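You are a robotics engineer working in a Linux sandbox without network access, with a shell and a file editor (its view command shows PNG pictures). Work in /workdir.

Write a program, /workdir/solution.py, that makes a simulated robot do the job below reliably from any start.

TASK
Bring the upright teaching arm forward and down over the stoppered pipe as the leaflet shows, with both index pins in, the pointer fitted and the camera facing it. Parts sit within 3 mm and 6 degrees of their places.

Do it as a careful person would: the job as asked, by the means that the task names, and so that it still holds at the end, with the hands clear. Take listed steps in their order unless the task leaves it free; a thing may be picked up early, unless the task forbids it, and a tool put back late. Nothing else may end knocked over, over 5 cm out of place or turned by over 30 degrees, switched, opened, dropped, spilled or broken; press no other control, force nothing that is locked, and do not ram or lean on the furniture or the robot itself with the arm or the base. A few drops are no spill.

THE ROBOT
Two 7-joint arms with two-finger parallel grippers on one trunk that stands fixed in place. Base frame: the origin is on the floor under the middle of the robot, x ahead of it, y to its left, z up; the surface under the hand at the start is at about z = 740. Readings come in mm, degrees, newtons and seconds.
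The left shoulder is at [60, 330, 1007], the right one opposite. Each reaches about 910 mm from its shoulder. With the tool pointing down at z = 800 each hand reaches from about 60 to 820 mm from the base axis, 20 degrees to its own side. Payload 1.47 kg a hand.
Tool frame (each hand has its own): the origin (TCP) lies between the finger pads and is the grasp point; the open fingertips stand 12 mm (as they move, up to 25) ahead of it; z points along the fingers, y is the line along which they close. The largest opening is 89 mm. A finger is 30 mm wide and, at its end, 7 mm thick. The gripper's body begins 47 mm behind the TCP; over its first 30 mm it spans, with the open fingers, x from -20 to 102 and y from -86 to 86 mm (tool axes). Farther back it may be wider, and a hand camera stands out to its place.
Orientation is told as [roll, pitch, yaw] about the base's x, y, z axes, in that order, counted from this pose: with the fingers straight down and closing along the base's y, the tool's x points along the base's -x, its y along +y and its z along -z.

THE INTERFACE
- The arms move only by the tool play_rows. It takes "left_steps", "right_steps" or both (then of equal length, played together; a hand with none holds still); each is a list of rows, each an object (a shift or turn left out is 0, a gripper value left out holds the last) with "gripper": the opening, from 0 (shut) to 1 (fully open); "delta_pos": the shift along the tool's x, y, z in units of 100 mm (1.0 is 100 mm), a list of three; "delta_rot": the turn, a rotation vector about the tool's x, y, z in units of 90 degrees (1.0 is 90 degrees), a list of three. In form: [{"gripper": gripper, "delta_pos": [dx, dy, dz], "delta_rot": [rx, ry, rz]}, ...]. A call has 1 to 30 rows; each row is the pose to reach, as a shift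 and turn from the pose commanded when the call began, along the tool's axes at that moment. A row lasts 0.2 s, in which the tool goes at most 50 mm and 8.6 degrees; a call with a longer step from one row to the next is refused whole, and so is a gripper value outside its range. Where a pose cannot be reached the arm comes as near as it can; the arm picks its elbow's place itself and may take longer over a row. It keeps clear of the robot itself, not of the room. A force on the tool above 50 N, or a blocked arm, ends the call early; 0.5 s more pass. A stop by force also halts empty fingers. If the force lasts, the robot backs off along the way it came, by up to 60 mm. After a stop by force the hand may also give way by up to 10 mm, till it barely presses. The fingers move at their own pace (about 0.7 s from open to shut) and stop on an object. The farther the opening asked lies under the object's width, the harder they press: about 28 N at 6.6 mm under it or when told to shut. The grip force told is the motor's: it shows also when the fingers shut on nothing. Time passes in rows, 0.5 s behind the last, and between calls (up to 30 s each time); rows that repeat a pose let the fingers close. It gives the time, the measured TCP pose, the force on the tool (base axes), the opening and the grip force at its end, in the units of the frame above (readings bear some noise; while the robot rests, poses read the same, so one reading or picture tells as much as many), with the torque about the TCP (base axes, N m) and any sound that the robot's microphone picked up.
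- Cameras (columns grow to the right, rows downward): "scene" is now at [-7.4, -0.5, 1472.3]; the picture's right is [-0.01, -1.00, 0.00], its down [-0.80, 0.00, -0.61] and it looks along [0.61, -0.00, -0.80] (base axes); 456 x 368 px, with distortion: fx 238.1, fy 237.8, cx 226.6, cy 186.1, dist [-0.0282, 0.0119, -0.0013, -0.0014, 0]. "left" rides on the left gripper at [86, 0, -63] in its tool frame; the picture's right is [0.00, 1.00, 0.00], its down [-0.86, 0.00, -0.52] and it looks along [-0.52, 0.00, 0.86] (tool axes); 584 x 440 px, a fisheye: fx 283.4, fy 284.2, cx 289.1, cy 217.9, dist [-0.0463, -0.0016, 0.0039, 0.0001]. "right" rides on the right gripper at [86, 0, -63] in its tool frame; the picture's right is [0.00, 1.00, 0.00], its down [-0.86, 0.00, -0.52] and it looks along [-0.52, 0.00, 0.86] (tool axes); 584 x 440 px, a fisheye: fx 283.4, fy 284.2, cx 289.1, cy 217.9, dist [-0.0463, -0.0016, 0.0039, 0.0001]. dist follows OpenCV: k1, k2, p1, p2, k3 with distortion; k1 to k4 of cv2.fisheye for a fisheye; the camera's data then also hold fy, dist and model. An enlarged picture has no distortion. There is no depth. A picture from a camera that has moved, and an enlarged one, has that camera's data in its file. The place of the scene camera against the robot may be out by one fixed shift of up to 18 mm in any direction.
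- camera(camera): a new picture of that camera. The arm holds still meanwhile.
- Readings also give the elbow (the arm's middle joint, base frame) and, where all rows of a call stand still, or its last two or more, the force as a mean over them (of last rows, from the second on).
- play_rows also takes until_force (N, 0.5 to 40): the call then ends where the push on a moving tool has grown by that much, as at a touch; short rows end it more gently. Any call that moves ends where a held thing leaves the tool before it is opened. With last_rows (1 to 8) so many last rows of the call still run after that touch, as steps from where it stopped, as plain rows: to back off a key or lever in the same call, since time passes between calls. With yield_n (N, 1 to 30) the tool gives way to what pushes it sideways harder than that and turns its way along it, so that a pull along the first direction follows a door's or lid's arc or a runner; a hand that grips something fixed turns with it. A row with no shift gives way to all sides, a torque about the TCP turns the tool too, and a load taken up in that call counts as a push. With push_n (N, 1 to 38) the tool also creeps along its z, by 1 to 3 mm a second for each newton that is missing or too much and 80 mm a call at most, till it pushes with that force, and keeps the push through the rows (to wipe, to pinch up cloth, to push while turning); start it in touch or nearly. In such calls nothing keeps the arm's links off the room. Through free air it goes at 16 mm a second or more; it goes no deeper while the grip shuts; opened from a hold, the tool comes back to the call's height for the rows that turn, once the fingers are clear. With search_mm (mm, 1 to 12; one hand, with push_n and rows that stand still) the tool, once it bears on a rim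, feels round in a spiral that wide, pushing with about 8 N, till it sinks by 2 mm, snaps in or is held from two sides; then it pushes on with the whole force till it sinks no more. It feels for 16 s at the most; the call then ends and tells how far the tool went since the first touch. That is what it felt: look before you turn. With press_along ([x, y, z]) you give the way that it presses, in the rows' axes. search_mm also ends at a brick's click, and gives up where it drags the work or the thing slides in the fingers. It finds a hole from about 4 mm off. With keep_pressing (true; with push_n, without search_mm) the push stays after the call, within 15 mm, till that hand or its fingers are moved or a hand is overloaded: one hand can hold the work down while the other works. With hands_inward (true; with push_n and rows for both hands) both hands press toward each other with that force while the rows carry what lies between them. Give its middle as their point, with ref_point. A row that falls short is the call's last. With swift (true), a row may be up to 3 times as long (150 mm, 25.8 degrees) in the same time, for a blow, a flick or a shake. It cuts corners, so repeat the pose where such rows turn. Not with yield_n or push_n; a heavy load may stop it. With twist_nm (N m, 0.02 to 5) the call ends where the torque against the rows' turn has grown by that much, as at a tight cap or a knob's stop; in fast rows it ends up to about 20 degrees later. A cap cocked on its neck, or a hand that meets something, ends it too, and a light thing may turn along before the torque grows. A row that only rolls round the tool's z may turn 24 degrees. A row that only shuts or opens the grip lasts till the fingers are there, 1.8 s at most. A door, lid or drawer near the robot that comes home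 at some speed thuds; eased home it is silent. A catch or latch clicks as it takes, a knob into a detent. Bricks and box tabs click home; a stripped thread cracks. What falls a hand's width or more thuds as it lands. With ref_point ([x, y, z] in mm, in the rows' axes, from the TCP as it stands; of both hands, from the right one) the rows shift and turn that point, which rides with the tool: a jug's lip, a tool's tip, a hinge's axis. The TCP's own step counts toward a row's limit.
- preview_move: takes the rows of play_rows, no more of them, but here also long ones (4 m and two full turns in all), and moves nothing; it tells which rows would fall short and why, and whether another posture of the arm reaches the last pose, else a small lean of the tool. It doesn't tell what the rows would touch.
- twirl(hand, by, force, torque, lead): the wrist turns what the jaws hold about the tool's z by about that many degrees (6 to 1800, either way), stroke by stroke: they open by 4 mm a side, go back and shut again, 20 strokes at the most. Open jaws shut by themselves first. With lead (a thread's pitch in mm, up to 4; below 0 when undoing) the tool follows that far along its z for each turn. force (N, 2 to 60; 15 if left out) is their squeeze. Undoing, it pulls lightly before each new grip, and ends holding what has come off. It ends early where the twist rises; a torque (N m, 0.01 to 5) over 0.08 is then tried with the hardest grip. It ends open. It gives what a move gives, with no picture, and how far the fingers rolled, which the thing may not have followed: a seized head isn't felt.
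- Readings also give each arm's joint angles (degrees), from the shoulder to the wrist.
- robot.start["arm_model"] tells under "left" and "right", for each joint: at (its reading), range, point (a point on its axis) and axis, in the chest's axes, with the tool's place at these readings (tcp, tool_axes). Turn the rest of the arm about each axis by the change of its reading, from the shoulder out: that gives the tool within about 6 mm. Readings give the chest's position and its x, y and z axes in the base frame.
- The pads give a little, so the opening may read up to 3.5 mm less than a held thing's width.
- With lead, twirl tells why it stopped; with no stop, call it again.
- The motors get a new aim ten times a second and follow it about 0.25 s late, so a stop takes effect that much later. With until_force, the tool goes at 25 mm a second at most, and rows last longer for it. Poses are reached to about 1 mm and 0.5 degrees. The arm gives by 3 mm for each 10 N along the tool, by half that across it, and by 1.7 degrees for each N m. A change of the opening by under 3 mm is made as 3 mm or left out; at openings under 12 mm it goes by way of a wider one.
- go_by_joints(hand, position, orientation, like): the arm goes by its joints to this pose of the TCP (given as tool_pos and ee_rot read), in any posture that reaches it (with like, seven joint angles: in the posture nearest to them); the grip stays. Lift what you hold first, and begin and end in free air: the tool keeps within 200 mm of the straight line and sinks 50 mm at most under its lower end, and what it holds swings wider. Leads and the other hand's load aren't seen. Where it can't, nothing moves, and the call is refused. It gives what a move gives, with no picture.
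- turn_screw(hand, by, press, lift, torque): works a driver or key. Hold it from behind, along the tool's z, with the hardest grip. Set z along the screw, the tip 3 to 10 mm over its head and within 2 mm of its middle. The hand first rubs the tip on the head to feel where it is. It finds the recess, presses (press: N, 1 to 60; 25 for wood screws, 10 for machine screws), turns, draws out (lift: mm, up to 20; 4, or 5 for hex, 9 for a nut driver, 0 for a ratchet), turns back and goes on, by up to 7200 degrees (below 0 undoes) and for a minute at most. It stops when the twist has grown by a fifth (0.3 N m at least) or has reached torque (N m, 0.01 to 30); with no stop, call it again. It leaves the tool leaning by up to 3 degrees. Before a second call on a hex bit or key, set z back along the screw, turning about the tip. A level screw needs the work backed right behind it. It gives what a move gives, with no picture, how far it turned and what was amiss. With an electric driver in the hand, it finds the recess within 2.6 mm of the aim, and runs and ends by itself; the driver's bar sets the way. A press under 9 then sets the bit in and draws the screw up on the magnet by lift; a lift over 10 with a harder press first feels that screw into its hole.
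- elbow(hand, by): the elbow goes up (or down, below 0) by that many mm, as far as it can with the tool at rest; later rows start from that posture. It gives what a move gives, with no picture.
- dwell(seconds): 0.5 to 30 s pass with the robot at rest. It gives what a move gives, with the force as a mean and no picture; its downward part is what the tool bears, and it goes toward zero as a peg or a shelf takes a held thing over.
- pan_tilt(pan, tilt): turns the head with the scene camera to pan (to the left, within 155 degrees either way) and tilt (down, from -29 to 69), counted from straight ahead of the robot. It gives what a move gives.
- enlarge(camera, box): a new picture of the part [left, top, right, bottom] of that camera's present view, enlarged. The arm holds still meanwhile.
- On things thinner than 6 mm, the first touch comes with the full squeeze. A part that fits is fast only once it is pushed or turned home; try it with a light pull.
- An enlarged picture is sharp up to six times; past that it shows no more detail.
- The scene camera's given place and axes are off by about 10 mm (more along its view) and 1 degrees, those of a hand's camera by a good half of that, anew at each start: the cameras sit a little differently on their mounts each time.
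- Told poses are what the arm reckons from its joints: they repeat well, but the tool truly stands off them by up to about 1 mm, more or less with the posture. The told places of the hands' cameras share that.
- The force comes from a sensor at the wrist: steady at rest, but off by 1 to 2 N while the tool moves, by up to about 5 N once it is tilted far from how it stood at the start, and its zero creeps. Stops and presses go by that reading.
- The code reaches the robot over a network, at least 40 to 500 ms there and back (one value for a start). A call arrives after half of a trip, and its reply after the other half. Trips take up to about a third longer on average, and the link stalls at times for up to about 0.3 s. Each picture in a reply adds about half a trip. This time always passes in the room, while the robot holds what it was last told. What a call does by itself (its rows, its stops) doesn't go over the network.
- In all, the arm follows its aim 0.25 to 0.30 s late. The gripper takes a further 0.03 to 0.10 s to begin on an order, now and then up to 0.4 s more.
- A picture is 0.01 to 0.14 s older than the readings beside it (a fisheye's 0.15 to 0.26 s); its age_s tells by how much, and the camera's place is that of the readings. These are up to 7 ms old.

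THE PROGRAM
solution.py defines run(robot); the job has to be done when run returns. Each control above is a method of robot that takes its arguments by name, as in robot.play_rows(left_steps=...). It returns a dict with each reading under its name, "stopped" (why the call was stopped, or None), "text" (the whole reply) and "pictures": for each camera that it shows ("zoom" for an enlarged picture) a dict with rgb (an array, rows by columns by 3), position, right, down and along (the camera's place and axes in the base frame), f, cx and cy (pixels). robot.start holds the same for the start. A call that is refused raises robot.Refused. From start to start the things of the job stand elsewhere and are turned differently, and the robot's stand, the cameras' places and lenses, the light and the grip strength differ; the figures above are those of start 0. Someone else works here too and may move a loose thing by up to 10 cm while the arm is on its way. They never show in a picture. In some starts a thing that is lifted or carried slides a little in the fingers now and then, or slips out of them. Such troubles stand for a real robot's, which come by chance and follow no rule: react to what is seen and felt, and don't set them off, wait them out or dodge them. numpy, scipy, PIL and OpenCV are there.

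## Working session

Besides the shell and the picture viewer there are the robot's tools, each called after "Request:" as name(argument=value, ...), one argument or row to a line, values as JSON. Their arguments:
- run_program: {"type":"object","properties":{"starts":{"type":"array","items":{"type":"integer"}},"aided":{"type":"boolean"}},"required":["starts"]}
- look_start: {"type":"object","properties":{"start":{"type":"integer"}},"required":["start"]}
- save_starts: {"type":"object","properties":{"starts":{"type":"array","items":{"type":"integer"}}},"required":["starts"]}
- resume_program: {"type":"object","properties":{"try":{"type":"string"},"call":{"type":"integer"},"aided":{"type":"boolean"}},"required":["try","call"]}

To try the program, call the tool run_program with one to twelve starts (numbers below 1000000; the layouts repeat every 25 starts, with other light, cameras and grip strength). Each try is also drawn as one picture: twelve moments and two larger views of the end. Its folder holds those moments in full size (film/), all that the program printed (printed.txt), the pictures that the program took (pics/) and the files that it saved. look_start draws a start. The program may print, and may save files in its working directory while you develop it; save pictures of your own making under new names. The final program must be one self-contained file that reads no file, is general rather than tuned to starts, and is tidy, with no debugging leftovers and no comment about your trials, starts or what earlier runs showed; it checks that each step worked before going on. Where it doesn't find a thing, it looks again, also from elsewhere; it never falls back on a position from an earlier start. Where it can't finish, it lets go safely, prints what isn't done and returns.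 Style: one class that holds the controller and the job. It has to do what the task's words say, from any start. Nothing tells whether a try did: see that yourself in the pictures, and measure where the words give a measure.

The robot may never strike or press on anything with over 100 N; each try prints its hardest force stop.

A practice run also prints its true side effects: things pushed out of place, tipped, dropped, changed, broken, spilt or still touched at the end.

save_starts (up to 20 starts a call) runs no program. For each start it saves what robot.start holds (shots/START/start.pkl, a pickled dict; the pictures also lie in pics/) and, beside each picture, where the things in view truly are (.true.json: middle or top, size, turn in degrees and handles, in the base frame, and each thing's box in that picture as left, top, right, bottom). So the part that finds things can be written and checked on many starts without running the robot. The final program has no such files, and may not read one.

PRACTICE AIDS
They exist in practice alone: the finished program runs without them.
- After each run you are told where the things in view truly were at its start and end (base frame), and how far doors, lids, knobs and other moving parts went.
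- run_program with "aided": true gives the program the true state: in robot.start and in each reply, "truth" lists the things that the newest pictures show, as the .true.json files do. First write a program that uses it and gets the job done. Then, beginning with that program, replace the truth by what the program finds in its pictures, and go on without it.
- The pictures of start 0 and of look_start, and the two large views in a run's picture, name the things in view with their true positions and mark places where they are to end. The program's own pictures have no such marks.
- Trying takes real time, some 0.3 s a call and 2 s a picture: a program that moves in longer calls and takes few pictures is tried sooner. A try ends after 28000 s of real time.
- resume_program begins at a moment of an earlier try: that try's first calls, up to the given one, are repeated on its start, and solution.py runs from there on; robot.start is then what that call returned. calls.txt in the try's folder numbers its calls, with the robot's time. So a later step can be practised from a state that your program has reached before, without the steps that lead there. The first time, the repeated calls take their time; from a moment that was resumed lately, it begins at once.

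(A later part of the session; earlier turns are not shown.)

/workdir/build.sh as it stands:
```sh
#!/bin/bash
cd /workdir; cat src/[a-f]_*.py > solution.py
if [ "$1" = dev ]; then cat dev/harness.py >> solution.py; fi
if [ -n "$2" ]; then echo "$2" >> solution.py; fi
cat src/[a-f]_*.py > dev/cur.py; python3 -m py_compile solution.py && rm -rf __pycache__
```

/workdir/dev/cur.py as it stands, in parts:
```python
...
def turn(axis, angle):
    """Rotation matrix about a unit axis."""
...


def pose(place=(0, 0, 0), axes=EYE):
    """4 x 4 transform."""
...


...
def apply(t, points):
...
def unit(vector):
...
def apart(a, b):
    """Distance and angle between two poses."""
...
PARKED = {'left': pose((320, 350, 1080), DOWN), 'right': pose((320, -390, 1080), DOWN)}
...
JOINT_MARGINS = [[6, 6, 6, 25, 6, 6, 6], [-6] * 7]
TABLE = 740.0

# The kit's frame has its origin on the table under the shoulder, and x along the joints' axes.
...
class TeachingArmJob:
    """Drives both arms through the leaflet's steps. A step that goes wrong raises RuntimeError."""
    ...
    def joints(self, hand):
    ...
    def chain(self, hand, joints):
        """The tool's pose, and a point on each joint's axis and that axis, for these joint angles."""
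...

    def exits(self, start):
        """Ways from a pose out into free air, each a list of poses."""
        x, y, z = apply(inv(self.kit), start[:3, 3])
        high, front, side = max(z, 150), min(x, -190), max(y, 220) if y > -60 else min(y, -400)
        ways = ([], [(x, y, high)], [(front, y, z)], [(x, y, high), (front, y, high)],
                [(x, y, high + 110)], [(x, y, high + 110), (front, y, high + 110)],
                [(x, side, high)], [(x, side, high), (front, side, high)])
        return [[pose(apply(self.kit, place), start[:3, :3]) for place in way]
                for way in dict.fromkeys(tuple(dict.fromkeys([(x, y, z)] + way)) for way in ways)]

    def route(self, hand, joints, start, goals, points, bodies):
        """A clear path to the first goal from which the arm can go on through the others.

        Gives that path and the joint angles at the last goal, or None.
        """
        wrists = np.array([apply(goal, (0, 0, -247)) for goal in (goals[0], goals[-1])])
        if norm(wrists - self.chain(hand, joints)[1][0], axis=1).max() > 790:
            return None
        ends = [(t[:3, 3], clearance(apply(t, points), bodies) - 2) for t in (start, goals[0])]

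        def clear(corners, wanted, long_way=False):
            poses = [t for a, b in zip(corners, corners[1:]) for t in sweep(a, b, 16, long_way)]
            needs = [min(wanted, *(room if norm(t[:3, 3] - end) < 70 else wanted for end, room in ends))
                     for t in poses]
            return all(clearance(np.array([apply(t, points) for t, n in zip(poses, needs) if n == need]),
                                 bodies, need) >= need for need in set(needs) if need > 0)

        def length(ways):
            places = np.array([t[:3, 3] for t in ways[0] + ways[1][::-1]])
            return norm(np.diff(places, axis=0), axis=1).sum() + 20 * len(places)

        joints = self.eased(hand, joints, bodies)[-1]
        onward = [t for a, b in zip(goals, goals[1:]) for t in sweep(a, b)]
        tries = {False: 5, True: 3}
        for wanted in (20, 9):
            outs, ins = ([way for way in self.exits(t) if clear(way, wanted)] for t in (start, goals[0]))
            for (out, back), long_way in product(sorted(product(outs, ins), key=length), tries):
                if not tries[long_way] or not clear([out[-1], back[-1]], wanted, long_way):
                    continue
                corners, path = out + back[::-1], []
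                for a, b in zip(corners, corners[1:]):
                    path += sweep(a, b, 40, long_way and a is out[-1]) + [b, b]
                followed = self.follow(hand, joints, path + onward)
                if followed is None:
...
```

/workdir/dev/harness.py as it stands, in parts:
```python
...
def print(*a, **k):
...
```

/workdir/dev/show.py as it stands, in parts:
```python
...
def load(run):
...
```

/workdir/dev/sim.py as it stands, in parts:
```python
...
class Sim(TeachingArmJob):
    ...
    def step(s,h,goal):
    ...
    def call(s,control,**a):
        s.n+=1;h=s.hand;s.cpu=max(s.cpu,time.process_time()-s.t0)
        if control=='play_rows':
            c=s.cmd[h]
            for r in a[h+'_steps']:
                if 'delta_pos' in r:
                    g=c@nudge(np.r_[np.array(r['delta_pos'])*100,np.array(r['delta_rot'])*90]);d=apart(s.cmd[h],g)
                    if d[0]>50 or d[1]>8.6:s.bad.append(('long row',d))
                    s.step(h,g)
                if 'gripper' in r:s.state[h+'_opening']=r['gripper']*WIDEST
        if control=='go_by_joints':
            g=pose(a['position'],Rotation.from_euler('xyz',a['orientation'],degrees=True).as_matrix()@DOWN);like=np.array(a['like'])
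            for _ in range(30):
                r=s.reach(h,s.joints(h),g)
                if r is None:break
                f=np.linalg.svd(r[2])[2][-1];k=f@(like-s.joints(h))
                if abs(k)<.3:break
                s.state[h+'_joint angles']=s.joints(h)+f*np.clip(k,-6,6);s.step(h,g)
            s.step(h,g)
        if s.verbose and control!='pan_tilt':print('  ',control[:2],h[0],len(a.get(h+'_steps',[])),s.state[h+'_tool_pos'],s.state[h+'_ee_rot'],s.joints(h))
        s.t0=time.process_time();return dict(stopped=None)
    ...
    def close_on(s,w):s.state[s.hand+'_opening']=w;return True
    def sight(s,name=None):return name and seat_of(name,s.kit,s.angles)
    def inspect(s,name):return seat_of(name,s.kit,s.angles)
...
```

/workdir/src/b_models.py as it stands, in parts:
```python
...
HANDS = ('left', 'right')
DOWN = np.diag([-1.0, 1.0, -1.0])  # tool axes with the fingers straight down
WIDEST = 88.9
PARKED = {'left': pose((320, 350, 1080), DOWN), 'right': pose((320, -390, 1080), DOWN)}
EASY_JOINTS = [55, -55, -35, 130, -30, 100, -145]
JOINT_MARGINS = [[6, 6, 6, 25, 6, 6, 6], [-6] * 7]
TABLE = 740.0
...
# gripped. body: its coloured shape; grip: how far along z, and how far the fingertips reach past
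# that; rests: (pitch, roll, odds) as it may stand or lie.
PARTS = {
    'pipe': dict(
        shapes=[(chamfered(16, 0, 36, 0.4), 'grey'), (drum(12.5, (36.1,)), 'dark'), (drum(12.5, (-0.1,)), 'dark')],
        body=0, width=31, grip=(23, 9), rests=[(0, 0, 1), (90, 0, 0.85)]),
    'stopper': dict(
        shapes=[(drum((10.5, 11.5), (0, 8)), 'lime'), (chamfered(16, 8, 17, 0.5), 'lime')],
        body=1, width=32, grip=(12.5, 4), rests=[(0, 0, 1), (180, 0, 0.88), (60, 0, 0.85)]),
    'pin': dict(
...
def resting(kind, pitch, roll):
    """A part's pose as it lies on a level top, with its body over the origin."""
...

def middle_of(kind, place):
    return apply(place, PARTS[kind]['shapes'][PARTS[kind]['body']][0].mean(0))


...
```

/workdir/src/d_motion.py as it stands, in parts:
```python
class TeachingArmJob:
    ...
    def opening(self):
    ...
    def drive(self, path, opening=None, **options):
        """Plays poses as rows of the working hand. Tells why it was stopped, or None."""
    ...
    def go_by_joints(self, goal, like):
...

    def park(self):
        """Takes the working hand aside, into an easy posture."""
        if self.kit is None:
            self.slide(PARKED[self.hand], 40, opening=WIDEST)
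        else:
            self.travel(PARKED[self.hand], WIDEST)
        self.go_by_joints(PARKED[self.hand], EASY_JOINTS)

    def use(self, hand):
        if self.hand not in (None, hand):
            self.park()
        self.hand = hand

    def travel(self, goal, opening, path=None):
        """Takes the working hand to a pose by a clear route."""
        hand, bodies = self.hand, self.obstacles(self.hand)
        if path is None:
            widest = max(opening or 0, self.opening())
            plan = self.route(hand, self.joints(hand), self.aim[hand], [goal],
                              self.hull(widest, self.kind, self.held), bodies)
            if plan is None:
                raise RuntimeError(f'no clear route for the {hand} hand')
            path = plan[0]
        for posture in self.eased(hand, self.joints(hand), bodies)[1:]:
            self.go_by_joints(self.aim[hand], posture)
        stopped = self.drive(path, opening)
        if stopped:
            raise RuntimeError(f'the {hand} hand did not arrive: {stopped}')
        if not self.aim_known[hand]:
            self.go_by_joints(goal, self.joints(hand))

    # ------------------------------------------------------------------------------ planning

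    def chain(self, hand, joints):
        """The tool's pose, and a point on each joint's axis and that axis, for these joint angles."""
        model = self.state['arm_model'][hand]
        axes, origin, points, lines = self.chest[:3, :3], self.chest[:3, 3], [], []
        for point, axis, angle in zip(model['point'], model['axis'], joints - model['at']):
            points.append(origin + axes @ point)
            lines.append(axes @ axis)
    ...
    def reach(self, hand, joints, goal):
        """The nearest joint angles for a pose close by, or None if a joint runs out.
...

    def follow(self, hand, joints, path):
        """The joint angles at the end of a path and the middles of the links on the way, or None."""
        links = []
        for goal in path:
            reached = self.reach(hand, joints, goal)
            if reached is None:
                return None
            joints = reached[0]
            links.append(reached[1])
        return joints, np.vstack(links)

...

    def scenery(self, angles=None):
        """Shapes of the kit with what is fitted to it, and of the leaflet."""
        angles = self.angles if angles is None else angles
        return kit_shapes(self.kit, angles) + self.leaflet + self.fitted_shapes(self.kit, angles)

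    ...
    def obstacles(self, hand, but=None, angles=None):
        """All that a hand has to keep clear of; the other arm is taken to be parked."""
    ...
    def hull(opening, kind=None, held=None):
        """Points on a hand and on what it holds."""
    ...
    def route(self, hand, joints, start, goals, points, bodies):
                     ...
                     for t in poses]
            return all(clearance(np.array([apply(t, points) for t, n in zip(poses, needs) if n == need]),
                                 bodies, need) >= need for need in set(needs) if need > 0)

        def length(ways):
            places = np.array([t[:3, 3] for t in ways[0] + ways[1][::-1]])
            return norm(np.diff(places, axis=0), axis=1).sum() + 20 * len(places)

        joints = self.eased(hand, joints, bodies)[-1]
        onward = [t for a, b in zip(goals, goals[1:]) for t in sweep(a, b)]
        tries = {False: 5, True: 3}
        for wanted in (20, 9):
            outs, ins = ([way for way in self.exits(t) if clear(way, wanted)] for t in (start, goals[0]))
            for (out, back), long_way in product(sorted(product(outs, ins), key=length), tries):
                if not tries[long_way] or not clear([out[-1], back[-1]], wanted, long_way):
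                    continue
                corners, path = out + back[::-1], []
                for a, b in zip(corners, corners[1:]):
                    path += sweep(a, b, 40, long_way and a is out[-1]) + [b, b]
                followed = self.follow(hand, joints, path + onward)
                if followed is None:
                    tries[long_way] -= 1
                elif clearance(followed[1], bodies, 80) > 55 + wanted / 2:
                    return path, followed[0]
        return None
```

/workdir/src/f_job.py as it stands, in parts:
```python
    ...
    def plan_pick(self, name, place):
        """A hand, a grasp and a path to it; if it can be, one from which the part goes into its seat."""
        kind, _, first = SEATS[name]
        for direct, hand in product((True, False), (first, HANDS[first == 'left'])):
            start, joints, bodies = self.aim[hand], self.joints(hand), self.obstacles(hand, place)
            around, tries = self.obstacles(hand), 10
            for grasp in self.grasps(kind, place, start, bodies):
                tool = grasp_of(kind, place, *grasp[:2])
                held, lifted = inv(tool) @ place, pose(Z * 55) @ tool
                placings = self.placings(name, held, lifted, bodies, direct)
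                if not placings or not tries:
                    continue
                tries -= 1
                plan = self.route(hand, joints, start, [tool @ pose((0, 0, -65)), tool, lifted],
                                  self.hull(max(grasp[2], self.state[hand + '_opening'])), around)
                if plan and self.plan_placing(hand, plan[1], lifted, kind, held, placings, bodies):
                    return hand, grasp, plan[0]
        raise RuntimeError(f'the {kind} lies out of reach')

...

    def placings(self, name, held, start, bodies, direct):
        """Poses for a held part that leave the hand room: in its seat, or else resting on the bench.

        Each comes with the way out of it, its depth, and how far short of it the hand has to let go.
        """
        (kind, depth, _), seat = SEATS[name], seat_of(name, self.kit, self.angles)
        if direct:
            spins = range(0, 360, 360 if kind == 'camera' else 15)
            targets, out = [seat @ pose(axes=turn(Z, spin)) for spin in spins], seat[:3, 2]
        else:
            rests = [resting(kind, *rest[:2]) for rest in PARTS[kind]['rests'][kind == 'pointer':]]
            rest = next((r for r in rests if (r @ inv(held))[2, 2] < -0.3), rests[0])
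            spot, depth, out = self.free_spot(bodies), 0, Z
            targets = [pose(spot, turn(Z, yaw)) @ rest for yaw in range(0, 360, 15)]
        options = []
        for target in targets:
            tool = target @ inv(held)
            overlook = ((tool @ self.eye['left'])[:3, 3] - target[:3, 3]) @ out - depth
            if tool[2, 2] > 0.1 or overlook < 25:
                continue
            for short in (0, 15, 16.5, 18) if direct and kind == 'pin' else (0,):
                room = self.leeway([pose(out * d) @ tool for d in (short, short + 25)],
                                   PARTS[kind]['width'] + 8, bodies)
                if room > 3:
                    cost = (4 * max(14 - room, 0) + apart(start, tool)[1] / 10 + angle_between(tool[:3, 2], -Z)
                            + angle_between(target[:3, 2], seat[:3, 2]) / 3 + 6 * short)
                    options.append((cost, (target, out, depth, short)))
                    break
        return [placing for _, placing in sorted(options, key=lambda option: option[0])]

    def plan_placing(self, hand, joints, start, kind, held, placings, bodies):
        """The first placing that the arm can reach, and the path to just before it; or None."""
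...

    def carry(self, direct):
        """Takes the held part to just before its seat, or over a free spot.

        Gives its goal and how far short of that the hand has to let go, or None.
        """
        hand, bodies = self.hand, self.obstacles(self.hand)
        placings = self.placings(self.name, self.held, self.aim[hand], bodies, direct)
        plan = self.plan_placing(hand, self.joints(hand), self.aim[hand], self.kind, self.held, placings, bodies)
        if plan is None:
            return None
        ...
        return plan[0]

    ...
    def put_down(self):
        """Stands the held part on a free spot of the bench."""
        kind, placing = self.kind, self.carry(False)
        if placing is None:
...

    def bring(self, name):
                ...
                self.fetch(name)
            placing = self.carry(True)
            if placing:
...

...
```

```bash
cd /workdir; export OMP_NUM_THREADS=1; python3 - <<'E'
import re
p='src/d_motion.py';s=open(p).read()
old=s[s.index("    def exits(self, start):"):s.index("    def route(")]
new='''    def overreach(self, hand, tool):
        """How much farther than the arm is long the wrist would be from the shoulder at this pose."""
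        shoulder = apply(self.chest, self.state['arm_model'][hand]['point'][0])
        x, y, z = apply(inv(tool), shoulder)
        return np.hypot(np.hypot(x, y) - WRIST_OFFSET, z + WRIST_DEPTH) - ARM_LENGTH

    def exits(self, hand, start):
        """Ways from a pose out into free air, each a list of poses."""
        def station(place):
            tool = pose(apply(self.kit, place), start[:3, :3])
            inward = unit((PARKED[hand] - tool)[:3, 3] * (1, 1, 0))
            return pose(inward * 1.2 * max(self.overreach(hand, tool) + 8, 0)) @ tool

        x, y, z = apply(inv(self.kit), start[:3, 3])
        high, front, side = max(z, 150), min(x, -190), max(y, 220) if y > -60 else min(y, -400)
        ways = ([], [(x, y, high)], [(front, y, z)], [(x, y, high), (front, y, high)],
                [(x, y, high + 110)], [(x, y, high + 110), (front, y, high + 110)],
                [(x, side, high)], [(x, side, high), (front, side, high)])
        return [[start] + [station(place) for place in way[1:]]
                for way in dict.fromkeys(tuple(dict.fromkeys([(x, y, z)] + way)) for way in ways)]

'''
s=s.replace(old,new)
s=s.replace('''        wrists = np.array([apply(goal, (0, 0, -247)) for goal in (goals[0], goals[-1])])
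        if norm(wrists - self.chain(hand, joints)[1][0], axis=1).max() > 790:
            return None
''','''        if any(self.overreach(hand, goal) > 0 for goal in goals):
            return None
''')
s=s.replace("for way in self.exits(t) if","for way in self.exits(hand, t) if")
open(p,'w').write(s)
p='src/b_models.py';s=open(p).read()
s=s.replace("TABLE = 740.0\n","ARM_LENGTH, WRIST_OFFSET, WRIST_DEPTH = 643, 76, 247  # shoulder to wrist; the wrist against the TCP\nTABLE = 740.0\n")
open(p,'w').write(s)
p='dev/sim.py';s=open(p).read()
s=s.replace("""like=np.array(a['like'])
""","""like=np.array(a['like'])
            if abs(like-s.joints(h)).max()>150:
                s.state[h+'_joint angles']=like.astype(float);s.step(h,g);s.step(h,g);s.notes.append('flip')
""")
open(p,'w').write(s)
E
./build.sh dev; python3 - <<'E'
import pickle
exec(open('/workdir/dev/cur.py').read())
class R:
    class Refused(Exception):pass
r=R();r.start=pickle.load(open('/workdir/shots/0/start.pkl','rb'));j=TeachingArmJob(r)
for j4 in (0,10,20,25,30,35,40,50,60):
    t,p,l=j.chain('left',np.array([44,65,-24,j4,22,77,-82.]));print(j4,norm(p[4]-p[0]).round(1),j.overreach('left',t).round(1))
E
python3 dev/sim.py 0
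```

```text
0 636.1 -7.0
10 644.8 1.7
20 648.7 5.5
25 648.8 5.5
30 647.6 4.3
35 645.3 1.8
40 641.7 -1.9
50 630.9 -12.9
60 615.4 -28.8<string>:48: RuntimeWarning: invalid value encountered in divide
numpy/linalg/_linalg.py:2431: RuntimeWarning: invalid value encountered in det
  r = _umath_linalg.det(a, signature=signature)
multiprocessing.pool.RemoteTraceback: 
"""
Traceback (most recent call last):
  File "/workdir/dev/sim.py", line 111, in go2
    def go2(a):return go(*a)
                      ~~^^^^
  File "/workdir/dev/sim.py", line 109, in go
    with contextlib.redirect_stdout(sys.stdout if verbose else o):j.work()
                                                                  ~~~~~~^^
  File "<string>", line 1501, in work
  File "/workdir/dev/sim.py", line 86, in persist
    return step(*a)
  File "<string>", line 1477, in prepare
  File "<string>", line 891, in calibrate
  File "/workdir/dev/sim.py", line 63, in look_from
    r=super().look_from(*v)
  File "<string>", line 824, in look_from
  File "<string>", line 776, in route
  File "<string>", line 776, in <genexpr>
  File "<string>", line 762, in clear
  File "<string>", line 64, in sweep
  File "scipy/spatial/transform/_rotation.pyx", line 1159, in scipy.spatial.transform._rotation.Rotation.from_matrix
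numpy.linalg.LinAlgError: SVD did not converge
"""

The above exception was the direct cause of the following exception:

Traceback (most recent call last):
  File "/workdir/dev/sim.py", line 117, in <module>
    for l in P.imap(go2,[(n,int(s)) for s in sys.argv[1:] for n in range(12)]):print(l,flush=True)
             ~~~~~~^^^^^^^^^^^^^^^^^^^^^^^^^^^^^^^^^^^^^^^^^^^^^^^^^^^^^^^^^^^
numpy.linalg.LinAlgError: SVD did not converge
```

```bash
cd /workdir; export OMP_NUM_THREADS=1; python3 - <<'E'
p='src/d_motion.py';s=open(p).read()
s=s.replace('''    def overreach(self, hand, tool):
        """How much farther than the arm is long the wrist would be from the shoulder at this pose."""
        shoulder = apply(self.chest, self.state['arm_model'][hand]['point'][0])
        x, y, z = apply(inv(tool), shoulder)
''','''    def shoulder(self, hand):
        return apply(self.chest, self.state['arm_model'][hand]['point'][0])

    def overreach(self, hand, tool):
        """How much farther than the arm is long the wrist would be from the shoulder at this pose."""
        x, y, z = apply(inv(tool), self.shoulder(hand))
''')
s=s.replace("inward = unit((PARKED[hand] - tool)[:3, 3] * (1, 1, 0))","inward = unit((self.shoulder(hand) - tool[:3, 3]) * (1, 1, 0))")
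open(p,'w').write(s)
p='src/b_models.py';s=open(p).read()
s=s.replace("[[6, 6, 6, 25, 6, 6, 6]","[[6, 6, 6, 35, 6, 6, 6]")
open(p,'w').write(s)
E
./build.sh dev; python3 dev/sim.py 0
```

```text
0/0 10s cpu9 n32  | Giving up: the pipe lies out of reach. Not done: pipe, stopper, upper arm, forearm, wrist, joint ang 
1/0 26s cpu10 n168 pipe:r0 stop:l0 shou:l0 elbo:l0 short16.5 poin:r0 came:r-20 down came:r0 flip | OK 
2/0 63s cpu0 n21 nolook l 70 nolook l 250 | Giving up: the pipe lies out of reach. Not done: pipe, stopper, upper arm, forearm, wrist, joint ang 
3/0 4s cpu0 n21 nolook l 70 nolook l 250 pipe:r0 | Giving up: no clear route for the left hand. Not done: pipe, stopper, upper arm, forearm, wrist, joi 
4/0 34s cpu33 n32  | Giving up: the pipe lies out of reach. Not done: pipe, stopper, upper arm, forearm, wrist, joint ang 
5/0 9s cpu0 n21 nolook l 70 nolook l 250 pipe:r0 | Giving up: no clear route for the left hand. Not done: pipe, stopper, upper arm, forearm, wrist, joi 
6/0 26s cpu14 n188 pipe:r0 stop:l0 shou:r0 elbo:l0 short16.5 poin:r0 came:r0 down came:r0 down came:r0 down came:r0 down | Giving up: no grip on the camera reaches its seat. Not done: camera. 
7/0 6s cpu0 n21 nolook l 70 nolook l 250 pipe:r0 | Giving up: no clear route for the left hand. Not done: pipe, stopper, upper arm, forearm, wrist, joi 
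8/0 14s cpu13 n32  | Giving up: the pipe lies out of reach. Not done: pipe, stopper, upper arm, forearm, wrist, joint ang 
9/0 66s cpu0 n21 flip nolook l 70 nolook l 250 | Giving up: the pipe lies out of reach. Not done: pipe, stopper, upper arm, forearm, wrist, joint ang 
10/0 20s cpu6 n194 pipe:r0 stop:l0 flip shou:l0 elbo:l0 short16.5 poin:r0 came:r0 down came:r0 down came:r0 down came:r0 down | Giving up: no grip on the camera reaches its seat. Not done: camera. [('limit', 'right', array([  42.,   34.,  -23.,   73.,   13.,   75., -176.])), ('limit', 'right', array([  44.,   35.,  -27.,   73.,   16.,   76., -177.]))]
11/0 13s cpu12 n32  | Giving up: the pipe lies out of reach. Not done: pipe, stopper, upper arm, forearm, wrist, joint ang 
```

```bash
cd /workdir; export OMP_NUM_THREADS=1; python3 dev/sim.py v 3 0 2>&1 | cut -c1-170 | tail -14;  python3 dev/sim.py v 0 0 2>&1 | cut -c1-170 | tail -26
```

```text
   pl r 21 [ 436. -328. 1039.] [  -1.    5. -103.] [ 59. -34. -49. 124. -20.  79. -58.]
   pl r 15 [ 320. -390. 1080.] [-0.  0. -0.] [  69.  -70.  -38.  129.  -38.  111. -142.]
   go r 0 [ 320. -390. 1080.] [0. 0. 0.] [  55.  -60.  -36.  131.  -31.  102. -152.]
   pl l 12 [ 439.  -25. 1041.] [ -0. -14.   5.] [  77.    1.  -30.  107.  -12.   64. -123.]
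   pl l 6 [417. -54. 948.] [  0. -44.  15.] [ 85.   7. -24. 122. -53.  53. -71.]
   pl l 7 [551.  48. 921.] [  0. -19.  15.] [  61.   14.  -29.  114.  -11.   42. -124.]
   pl l 21 [ 626. -112.  918.] [  0.  16. 170.] [ 66.  50. -43.  67.  29.  59.  16.]
   pl l 1 [ 626. -112.  918.] [  0.  16. 170.] [ 66.  50. -43.  67.  29.  59.  16.]
   pl l 21 [ 433.  184. 1023.] [  0.  -9. -85.] [ 143.   27. -135.  126.   29.   74.   92.]
   pl l 9 [ 612.  184. 1023.] [  0.  -9. -85.] [ 146.  -26. -122.   88.  -14.   74.  119.]
STEP install ('pipe',)
Giving up: no clear route for the left hand. Not done: pipe, stopper, upper arm, forearm, wrist, joint angles, shoulder pin, elbow pin, pointer, camera.
The hand could not be taken clear: no clear route for the left hand.
3/0 4s cpu0 n21 nolook l 70 nolook l 250 pipe:r0 |  
   pl r 11 [641. -80. 833.] [ -0.   0. 110.] [ 55.  49. -46.  81.  37.  65.  73.]
   pl r 7 [ 622. -175.  973.] [ -0. -14.  90.] [ 53.  29. -54.  90.  39.  75.  80.]
   pl r 21 [ 435. -308. 1039.] [  -1.    5. -103.] [ 63. -34. -49. 125. -20.  79. -54.]
   pl r 15 [ 320. -390. 1080.] [-0.  0. -0.] [  71.  -71.  -38.  129.  -39.  112. -140.]
   go r 0 [ 320. -390. 1080.] [0. 0. 0.] [  55.  -60.  -36.  131.  -31.  102. -152.]
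   pl l 11 [ 441.   24. 1041.] [ -0. -14.   5.] [  76.   -7.  -32.  114.  -16.   63. -124.]
   pl l 6 [419.  -5. 949.] [  0. -44.  15.] [ 77.  -1. -20. 130. -58.  52. -70.]
   pl l 7 [553.  97. 921.] [  0. -19.  15.] [  60.   10.  -32.  120.  -12.   39. -127.]
   pl l 10 [643. -78. 832.] [-0. -0. 70.] [ 44.  65. -24.  41.  22.  77. -82.]
   pl l 15 [624. -60. 917.] [ -0.  16. 170.] [ 70.  45. -49.  80.  32.  55.   9.]
   pl l 13 [643. -82. 832.] [   0.    0. -110.] [ 50.  71. -49.  37.  46.  83.  93.]
   pl l 21 [ 504.  232. 1023.] [  0.  -9. -85.] [ 125.   13. -122.  115.   21.   72.   91.]
   pl l 5 [ 611.  232. 1023.] [  0.  -9. -85.] [ 136.  -26. -116.   90.  -15.   75.  115.]
STEP install ('pipe',)
Giving up: the pipe lies out of reach. Not done: pipe, stopper, upper arm, forearm, wrist, joint angles, shoulder pin, elbow pin, pointer, camera.
   go l 0 [ 611.  232. 1023.] [  0.  -9. -85.] [ 130.  -34. -105.   90.  -25.   77.  122.]
   go l 0 [ 611.  232. 1023.] [  0.  -9. -85.] [128. -44. -95.  89. -36.  82. 128.]
   go l 0 [ 611.  232. 1023.] [  0.  -9. -85.] [128. -54. -86.  87. -48.  89. 134.]
   go l 0 [ 611.  232. 1023.] [  0.  -9. -85.] [131. -64. -77.  86. -58.  97. 139.]
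   go l 0 [ 611.  232. 1023.] [  0.  -9. -85.] [134. -74. -68.  85. -69. 106. 143.]
   go l 0 [ 611.  232. 1023.] [  0.  -9. -85.] [139. -83. -58.  85. -79. 115. 145.]
   go l 0 [ 611.  232. 1023.] [  0.  -9. -85.] [145. -91. -48.  84. -90. 124. 146.]
   pl l 21 [ 436.  303. 1057.] [  1.   3. 110.] [ 136. -101.  -30.  113.  -72.  145.    3.]
   pl l 16 [ 320.  350. 1080.] [0. 0. 0.] [ 150. -105.  -10.  118.  -39.  164.  -66.]
   go l 0 [ 320.  350. 1080.] [0. 0. 0.] [  57.  -58.  -33.  132.  -28.  100. -148.]
0/0 10s cpu9 n32  |  
```

```bash
cd /workdir; export OMP_NUM_THREADS=1; python3 - <<'E'
p='src/d_motion.py';s=open(p).read()
old=s[s.index("    def park(self):"):s.index("    def use(")]
s=s.replace(old,'''    def park(self):
        """Takes the working hand aside, into an easy posture."""
        if self.kit is not None:
            self.travel(PARKED[self.hand], WIDEST)
        self.go_by_joints(PARKED[self.hand], EASY_JOINTS)

''')
old=s[s.index("    def travel(self"):s.index("    # ------------------------------------------------------------------------------ planning")]
s=s.replace(old,'''    def travel(self, goal, opening, path=None):
        """Takes the working hand to a pose by a clear route."""
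        hand = self.hand
        if path is None:
            points = self.hull(max(opening or 0, self.opening()), self.kind, self.held)
            plan = self.route(hand, self.joints(hand), self.aim[hand], [goal], points, self.obstacles(hand))
            if plan is None:
                raise RuntimeError(f'no clear route for the {hand} hand')
            path = plan[0]
        for first in range(0, len(path), LEG):
            for posture in self.eased(hand, self.joints(hand))[1:]:
                self.go_by_joints(self.aim[hand], posture)
            stopped = self.drive(path[first:first + LEG], opening)
            if stopped:
                raise RuntimeError(f'the {hand} hand did not arrive: {stopped}')
        if not self.aim_known[hand]:
            self.go_by_joints(goal, self.joints(hand))

''')
old=s[s.index("    def follow(self"):s.index("    def scenery(")]
s=s.replace(old,'''    def follow(self, hand, joints, path, onward):
        """The joint angles after a route and what comes after it, and the links' middles on the way; or None."""
        links = []
        for count, goal in enumerate(path + onward):
            if count % LEG == 0 and count < len(path):
                joints = self.eased(hand, joints)[-1]
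            reached = self.reach(hand, joints, goal)
            if reached is None:
                return None
            joints = reached[0]
            links.append(reached[1])
        return joints, np.vstack(links)

    def eased(self, hand, joints):
        """Postures, from this one on, that swing the elbow back over the arm with the tool at rest."""
        postures, tool = [joints], self.chain(hand, joints)[0]
        reached = self.reach(hand, joints, tool)
        while reached and abs(joints[2]) > (8 if postures[1:] else 20):
            free = np.linalg.svd(reached[2])[2][-1]
            reached = abs(free[2]) > 0.25 and self.reach(
                hand, joints - free * np.clip(joints[2] / free[2], -24, 24), tool)
            if reached:
                joints = reached[0]
                postures.append(joints)
        return postures

''')
s=s.replace("        joints = self.eased(hand, joints, bodies)[-1]\n","")
s=s.replace("self.follow(hand, joints, path + onward)","self.follow(hand, joints, path, onward)")
open(p,'w').write(s)
p='src/b_models.py';s=open(p).read()
s=s.replace("""PARKED = {'left': pose((320, 350, 1080), DOWN), 'right': pose((320, -390, 1080), DOWN)}
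EASY_JOINTS = [55, -55, -35, 130, -30, 100, -145]
""","""PARKED = {'left': pose((320, 380, 1080), turn(Z, 50) @ DOWN), 'right': pose((320, -400, 1080), turn(Z, -50) @ DOWN)}
EASY_JOINTS = [-13, -40, 0, 130, 0, 82, -143]
LEG = 10  # rows of a route between two checks on the arm's posture
""")
s=s.replace("rests=[(0, 0, 1), (180, 0, 0.88), (60, 0, 0.85)]","rests=[(0, 0, 1), (60, 0, 0.85), (180, 0, 0.88)]")
s=s.replace("rests: (pitch, roll, odds) as it may stand or lie.","rests: (pitch, roll, odds) as it may stand or lie, the handiest first.")
open(p,'w').write(s)

p='src/f_job.py';s=open(p).read()
s=s.replace("""        for direct, hand in product((True, False), (first, HANDS[first == 'left'])):""","""        for rest, hand in product([None] + rests_of(kind), (first, HANDS[first == 'left'])):""")
s=s.replace("placings = self.placings(name, held, lifted, bodies, direct)","placings = self.placings(name, held, lifted, bodies, rest)")
s=s.replace('''    def placings(self, name, held, start, bodies, direct):
        """Poses for a held part that leave the hand room: in its seat, or else resting on the bench.
''','''    def placings(self, name, held, start, bodies, rest):
        """Poses for a held part that leave the hand room: in its seat or, given a rest, so on the bench.
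''')
s=s.replace("        if direct:\n            spins","        if rest is None:\n            spins")
s=s.replace("""            rests = [resting(kind, *rest[:2]) for rest in PARTS[kind]['rests'][kind == 'pointer':]]
            rest = next((r for r in rests if (r @ inv(held))[2, 2] < -0.3), rests[0])
""","")
s=s.replace("if tool[2, 2] > 0.1 or overlook < 25:","if tool[2, 2] > (0.1 if rest is None else -0.3) or overlook < 25:")
s=s.replace("if direct and kind == 'pin' else (0,)","if rest is None and kind == 'pin' else (0,)")
old=s[s.index("    def carry(self, direct):"):s.index("    def sight(")]
s=s.replace(old,'''    def carry(self, rests):
        """Takes the held part to just before its seat or, given rests, over a free spot.

        Gives its goal and how far short of that the hand has to let go, or None.
        """
        hand, bodies = self.hand, self.obstacles(self.hand)
        for rest in rests or [None]:
            placings = self.placings(self.name, self.held, self.aim[hand], bodies, rest)
            plan = self.plan_placing(hand, self.joints(hand), self.aim[hand], self.kind, self.held, placings, bodies)
            if plan:
                self.travel(plan[1][-1], None, plan[1])
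                return plan[0]
        return None

''')
s=s.replace("self.carry(False)","self.carry(rests_of(self.kind))").replace("self.carry(True)","self.carry(None)")
open(p,'w').write(s)
p='src/b_models.py';s=open(p).read()
s=s.replace('''def middle_of(kind''','''def rests_of(kind):
    """The poses in which a part can be put down; the pointer stands only in its holder."""
    return [resting(kind, pitch, roll) for pitch, roll, _ in PARTS[kind]['rests'][kind == 'pointer':]]


def middle_of(kind''')
open(p,'w').write(s)
p='dev/sim.py';s=open(p).read()
s=s.replace("if abs(like-s.joints(h)).max()>150:","if abs(like-s.joints(h)).max()>150 or apart(g,s.tool(h))[0]>20:")
s=s.replace(";s.notes.append('flip')","")
open(p,'w').write(s)
E
./build.sh dev; python3 dev/sim.py 0
```

```text
0/0 5s cpu1 n111 pipe:l0 stop:l-15 shou:l0 | Giving up: no clear route for the right hand. Not done: shoulder pin, elbow pin, pointer, camera.
Th 
1/0 5s cpu2 n76 nolook r 0 pipe:l0 stop:l0 | Giving up: the upper arm is out of reach. Not done: upper arm, forearm, wrist, joint angles, shoulde 
2/0 6s cpu2 n75 nolook l 70 nolook l 250 pipe:l0 stop:l0 | Giving up: the upper arm is out of reach. Not done: upper arm, forearm, wrist, joint angles, shoulde 
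3/0 5s cpu3 n75 nolook l 70 nolook l 250 pipe:l0 stop:l0 | Giving up: the upper arm is out of reach. Not done: upper arm, forearm, wrist, joint angles, shoulde 
4/0 8s cpu2 n90 pipe:l0 stop:l0 | Giving up: the upper arm is out of reach. Not done: upper arm, forearm, wrist, joint angles, shoulde 
5/0 5s cpu3 n73 nolook l 70 nolook l 250 pipe:l0 stop:l0 | Giving up: the upper arm is out of reach. Not done: upper arm, forearm, wrist, joint angles, shoulde 
6/0 4s cpu2 n73 nolook r 0 pipe:l0 stop:l0 | Giving up: the upper arm is out of reach. Not done: upper arm, forearm, wrist, joint angles, shoulde 
7/0 5s cpu3 n73 nolook l 70 nolook l 250 pipe:l0 stop:l0 | Giving up: the upper arm is out of reach. Not done: upper arm, forearm, wrist, joint angles, shoulde 
8/0 5s cpu2 n80 pipe:l0 stop:l0 | Giving up: the upper arm is out of reach. Not done: upper arm, forearm, wrist, joint angles, shoulde 
9/0 6s cpu2 n76 nolook l 70 nolook l 250 pipe:l0 stop:l0 | Giving up: the upper arm is out of reach. Not done: upper arm, forearm, wrist, joint angles, shoulde 
10/0 5s cpu2 n102 pipe:l0 stop:l0 shou:l0 | Giving up: no clear route for the right hand. Not done: shoulder pin, elbow pin, pointer, camera.
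Th 
11/0 5s cpu2 n74 nolook r 0 pipe:l0 stop:l0 | Giving up: the upper arm is out of reach. Not done: upper arm, forearm, wrist, joint angles, shoulde 
```

```bash
cd /workdir; export OMP_NUM_THREADS=1; python3 dev/sim.py v 0 0 2>&1 | cut -c1-170 | awk '/STEP swing \(0/,0'; grep -h -A14 "STEP swing" runs/01[3-6]*/log.txt | grep -E "STEP|#" | sed -E 's/F \[[^]]*\]//' | cut -c1-150 | head -50
```

```text
STEP swing (0,)
   pl l 10 [422. -11. 884.] [  5. -12. -84.] [ 36.   4.   7. 131.   7.  32. 133.]
   pl l 10 [387. 124. 952.] [   9.    2. -161.] [ 35. -21.  -4. 142.   4.  51.  47.]
   pl l 10 [ 352.  259. 1019.] [  0.   4. 120.] [ 43. -42. -24. 142. -14.  75. -32.]
   go l 0 [ 352.  259. 1019.] [  0.   4. 120.] [ 27. -39. -12. 142.  -5.  73. -41.]
   go l 0 [ 352.  259. 1019.] [  0.   4. 120.] [ 11. -38.   0. 142.   3.  73. -49.]
   pl l 10 [ 320.  380. 1080.] [ 0.  0. 50.] [  24.  -46.  -22.  133.  -16.   91. -122.]
   go l 0 [ 320.  380. 1080.] [ 0.  0. 50.] [   7.  -43.  -11.  133.   -8.   89. -131.]
   go l 0 [ 320.  380. 1080.] [ 0.  0. 50.] [ -10.  -42.   -0.  134.   -0.   88. -141.]
   pl l 1 [ 320.  380. 1080.] [ 0.  0. 50.] [ -10.  -42.   -0.  134.   -0.   88. -141.]
   go l 0 [ 320.  380. 1080.] [ 0.  0. 50.] [ -13.  -42.    1.  134.    1.   88. -142.]
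   pl r 10 [ 472.  -60. 1049.] [ 17. -44. -24.] [ -18.  -33.   54.  141.   -5.   22. -119.]
   go r 0 [ 472.  -60. 1049.] [ 17. -44. -24.] [  -9.  -28.   45.  140.  -21.   24. -107.]
   go r 0 [ 472.  -60. 1049.] [ 17. -44. -24.] [  3. -23.  35. 139. -34.  27. -98.]
   go r 0 [ 472.  -60. 1049.] [ 17. -44. -24.] [ 17. -20.  21. 138. -44.  31. -91.]
   go r 0 [ 472.  -60. 1049.] [ 17. -44. -24.] [ 33. -19.   7. 137. -51.  34. -86.]
   pl r 10 [548. 110. 923.] [  0. -70.  -0.] [  39.   27.   19.  110. -106.   58.  -49.]
   pl r 2 [548. 110. 923.] [  0. -70.  -0.] [  39.   27.   19.  110. -106.   58.  -49.]
   pl r 14 [604. 110. 903.] [  0. -70.  -0.] [  36.   35.   16.  101. -110.   54.  -49.]
   pl r 19 [604.  58. 884.] [ 68. -46. -60.] [  26.   30.   18.  115. -139.   49.   10.]
   pl r 1 [604.  58. 884.] [ 68. -46. -60.] [  26.   30.   18.  115. -139.   49.   10.]
   pl r 1 [604.  58. 884.] [ 68. -46. -60.] [  26.   30.   18.  115. -139.   49.   10.]
   pl r 8 [515.  37. 909.] [ 68. -46. -60.] [  28.   15.   22.  133. -132.   53.   13.]
STEP swing (1,)
   go r 0 [515.  37. 909.] [ 68. -46. -60.] [  45.   14.    5.  132. -132.   50.   15.]
   pl r 5 [578.  -2. 955.] [ 90. -50. -90.] [  45.   19.    2.  127. -128.   68.   14.]
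   pl r 14 [638.  -2. 955.] [ 90. -50. -90.] [  42.   26.   -0.  117. -132.   63.   13.]
   pl r 21 [638. -25. 905.] [ 90.   1. -90.] [  35.   31.    5.  120. -137.   69.   69.]
   pl r 10 [638. -21. 884.] [ 90.  20. -90.] [  33.   34.    8.  118. -138.   72.   88.]
   pl r 1 [638. -21. 884.] [ 90.  20. -90.] [  33.   34.    8.  118. -138.   72.   88.]
   pl r 1 [638. -21. 884.] [ 90.  20. -90.] [  33.   34.    8.  118. -138.   72.   88.]
   pl r 8 [543. -21. 884.] [ 90.  20. -90.] [  39.   26.   12.  133. -130.   80.   91.]
STEP swing (2,)
   pl r 4 [546. -71. 866.] [ 90.  20. -90.] [  36.   26.    9.  139. -135.   82.   96.]
   pl r 14 [606. -71. 866.] [ 90.  20. -90.] [  33.   30.    6.  130. -141.   76.   95.]
   pl r 21 [606. -60. 856.] [ 90.  71. -90.] [  26.   33.   14.  128. -142.   80.  143.]
   pl r 10 [606. -55. 855.] [-180.   90.    0.] [  24.   34.   17.  128. -142.   81.  161.]
   pl r 1 [606. -55. 855.] [-180.   90.    0.] [  24.   34.   17.  128. -142.   81.  161.]
   pl r 1 [606. -55. 855.] [-180.   90.    0.] [  24.   34.   17.  128. -142.   81.  161.]
   pl r 8 [511. -55. 855.] [-180.   90.    0.] [  28.   29.   23.  141. -133.   90.  164.]
STEP true_up ()
STEP install ('shoulder pin',)
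Giving up: no clear route for the right hand. Not done: shoulder pin, elbow pin, pointer, camera.
The hand could not be taken clear: no clear route for the right hand.
0/0 5s cpu1 n111 pipe:l0 stop:l-15 shou:l0 |  
STEP swing 0 call 69
  #70 t138 pl l 21  [447.2 201.8 999.9] [  0.   0. 100.]  op 88.9 J [84, -26, -57, 124, -22, 72, -42]  
  #71 t142 pl l 15  [ 320.2  350.2 1079.9] [ 0. -0. -0.]  op 88.9 J [81, -73, -37, 129, -39, 114, -130]  
  #72 t142 go l 0  [ 320.2  349.9 1079.9] [ 0. -0. -0.]  op 88.9 J [80, -72, -37, 130, -39, 113, -131]  
  #73 t148 pl r 21  [542.6 158.5 896.4] [  0. -90.   0.]  op 56.1 J [80, 45, -22, 100, -103, 63, -30]  
  #74 t148 pl r 1  [542.5 158.5 896.8] [  0. -90.   0.]  op 56.1 J [80, 45, -22, 100, -103, 63, -30]  
  #75 t152 pl r 13 {'until_force': 6} [602.6 159.3 896.6] [  0. -90.   0.]  op 56.1 J [74, 51, -25, 91, -105, 56, -31]  
  #76 t152 pl r 1  [602.7 159.3 896.5] [  0. -90.   0.]  op 44.9 J [74, 51, -25, 91, -105, 56, -31]  
  #77 t154 pl r 1  [602.1 159.9 896.6] [  0. -90.   0.]  op 40.7 J [74, 51, -25, 91, -105, 56, -31]  
  #78 t158 pl r 19 {'until_force': 15} [602.4 112.2 879.3] [ 90. -50. -89.]  op 40.7 J [72, 47, -23, 100, -112, 59, 16]  
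  #79 t160 pl r 1  [602.7 110.5 878.8] [ 90. -50. -90.]  op 45.5 J [72, 47, -23, 100, -112, 59, 16]  
  #80 t160 pl r 1  [602.8 110.3 878.8] [ 90. -50. -90.]  op 55.7 J [72, 47, -23, 100, -112, 59, 16]  
  #81 t163 pl r 8  [507.2 109.9 879. ] [ 90. -50. -90.]  op 55.7 J [82, 40, -21, 113, -106, 67, 17]  
STEP swing 1 call 85
  #86 t165 pl r 6  [577.6  46.5 954.8] [ 90. -50. -90.]  op 47.5 J [76, 28, -28, 118, -118, 59, 15]  
  #87 t169 pl r 13 {'until_force': 6} [637.5  47.3 954.9] [ 90. -50. -90.]  op 47.5 J [70, 34, -28, 108, -120, 53, 16]  
  #88 t170 pl r 1  [637.5  47.3 954.9] [ 90. -50. -90.]  op 36.3 J [70, 34, -28, 108, -120, 53, 16]  
  #89 t170 pl r 1  [637.4  47.4 955. ] [ 90. -50. -90.]  op 31.9 J [70, 34, -28, 108, -120, 53, 16]  
  #90 t175 pl r 21 {'until_force': 15} [637.9  23.3 905.1] [ 90.   0. -90.]  op 31.9 J [64, 37, -22, 111, -125, 58, 72]  
  #91 t178 pl r 10 {'until_force': 15} [637.7  26.7 883.8] [ 90.  20. -90.]  op 31.9 J [61, 40, -18, 110, -125, 61, 92]  
  #92 t179 pl r 1  [637.7  26.8 883.7] [ 90.  20. -90.]  op 37.6 J [61, 40, -18, 110, -125, 61, 92]  
  #93 t180 pl r 1  [637.7  26.7 883.6] [ 90.  20. -90.]  op 48.4 J [61, 40, -18, 110, -125, 61, 92]  
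  #94 t183 pl r 8  [543.1  27.4 884.3] [ 90.  20. -90.]  op 48.4 J [68, 31, -14, 125, -120, 70, 93]  
STEP swing 2 call 98
  #99 t185 pl r 4  [546.  -24.3 866.6] [ 90.  19. -90.]  op 40.5 J [66, 30, -16, 131, -125, 72, 98]  
  #100 t188 pl r 13 {'until_force': 6} [606.3 -24.4 866.8] [ 90.  19. -90.]  op 40.5 J [62, 35, -20, 122, -130, 66, 99]  
  #101 t189 pl r 1  [606.2 -24.4 866.8] [ 90.  19. -90.]  op 28.4 J [62, 35, -20, 122, -130, 66, 99]  
  #102 t190 pl r 1  [606.2 -24.5 866.6] [ 90.  19. -90.]  op 23.5 J [62, 35, -20, 122, -130, 66, 99]  
  #103 t195 pl r 21 {'until_force': 15} [606.4 -12.5 855.2] [ 90.  72. -90.]  op 23.5 J [56, 37, -11, 120, -130, 69, 149]  
  #104 t197 pl r 9 {'until_force': 15} [606.6  -6.7 854.1] [-101.   90.   79.]  op 23.5 J [53, 37, -8, 119, -130, 70, 166]  
  #105 t198 pl r 1  [606.4  -5.8 854.4] [103.  90. -77.]  op 29.7 J [53, 37, -8, 119, -130, 70, 165]  
  #106 t199 pl r 1  [606.4  -5.9 854.4] [102.  90. -78.]  op 40.5 J [53, 37, -8, 119, -130, 70, 165]  
  #107 t201 pl r 8  [511.3  -6.2 854.7] [180.  90.   0.]  op 40.5 J [59, 30, -3, 133, -122, 79, 166]  
STEP true_up call 111
  #112 t207 pl r 20  [542.2 109.5 878.2] [ 90. -49. -90.]  op 56.3 J [71, 40, -13, 110, -112, 69, 17]  
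  #113 t210 pl r 13 {'until_force': 6} [602.3 109.5 878.1] [ 90. -49. -90.]  op 56.3 J [66, 45, -15, 101, -116, 63, 16]  
  #114 t211 pl r 1  [602.4 109.4 878.1] [ 90. -49. -90.]  op 45.5 J [66, 45, -15, 101, -116, 63, 16]  
STEP swing 0 call 71
  #72 t231 pl l 21  [ 418.3  236.8 1010.8] [-0. -1. 77.]  op 88.9 J [85, -42, -54, 128, -34, 81, -58]  
  #73 t234 pl l 12  [ 320.1  350.2 1079.3] [0. 0. 0.]  op 88.9 J [84, -75, -37, 129, -40, 116, -128]  
  #74 t235 go l 0  [ 320.2  350.1 1079.4] [0. 0. 0.]  op 88.9 J [82, -73, -37, 129, -39, 114, -129]  
  #75 t241 pl r 21  [ 541.8  160.5 1022.6] [ -1. -80.   1.]  op 56.1 J [83, 28, -29, 101, -92, 50, -53]  
  #76 t243 pl r 6  [542.3 160.5 911.8] [  0. -80.   0.]  op 56.1 J [83, 40, -29, 100, -95, 50, -39]  
  #77 t246 pl r 14 {'until_force': 6} [601.5 161.1 902. ] [ -0. -80.   0.]  op 56.1 J [76, 47, -29, 91, -96, 44, -40]  
  #78 t247 pl r 1  [601.4 161.1 902. ] [  0. -80.   0.]  op 44.9 J [76, 47, -29, 91, -96, 44, -40]  
  #79 t249 pl r 1  [601.7 160.4 902. ] [ -0. -80.   0.]  op 40.7 J [76, 47, -29, 91, -96, 44, -40]  
  #80 t253 pl r 19 {'until_force': 15} [601.7 111.2 884.8] [ 78. -49. -75.]  op 40.7 J [74, 42, -29, 104, -118, 45, 18]  
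  #81 t254 pl r 1  [601.5 110.7 883.4] [ 78. -49. -74.]  op 45.5 J [74, 42, -29, 104, -118, 45, 19]  
  #82 t255 pl r 1  [601.5 110.8 883.5] [ 78. -49. -74.]  op 55.7 J [74, 42, -29, 104, -118, 45, 19]  
  #83 t258 pl r 8  [508.   99.3 895.8] [ 79. -49. -75.]  op 55.7 J [86, 30, -29, 120, -114, 54, 18]  
```

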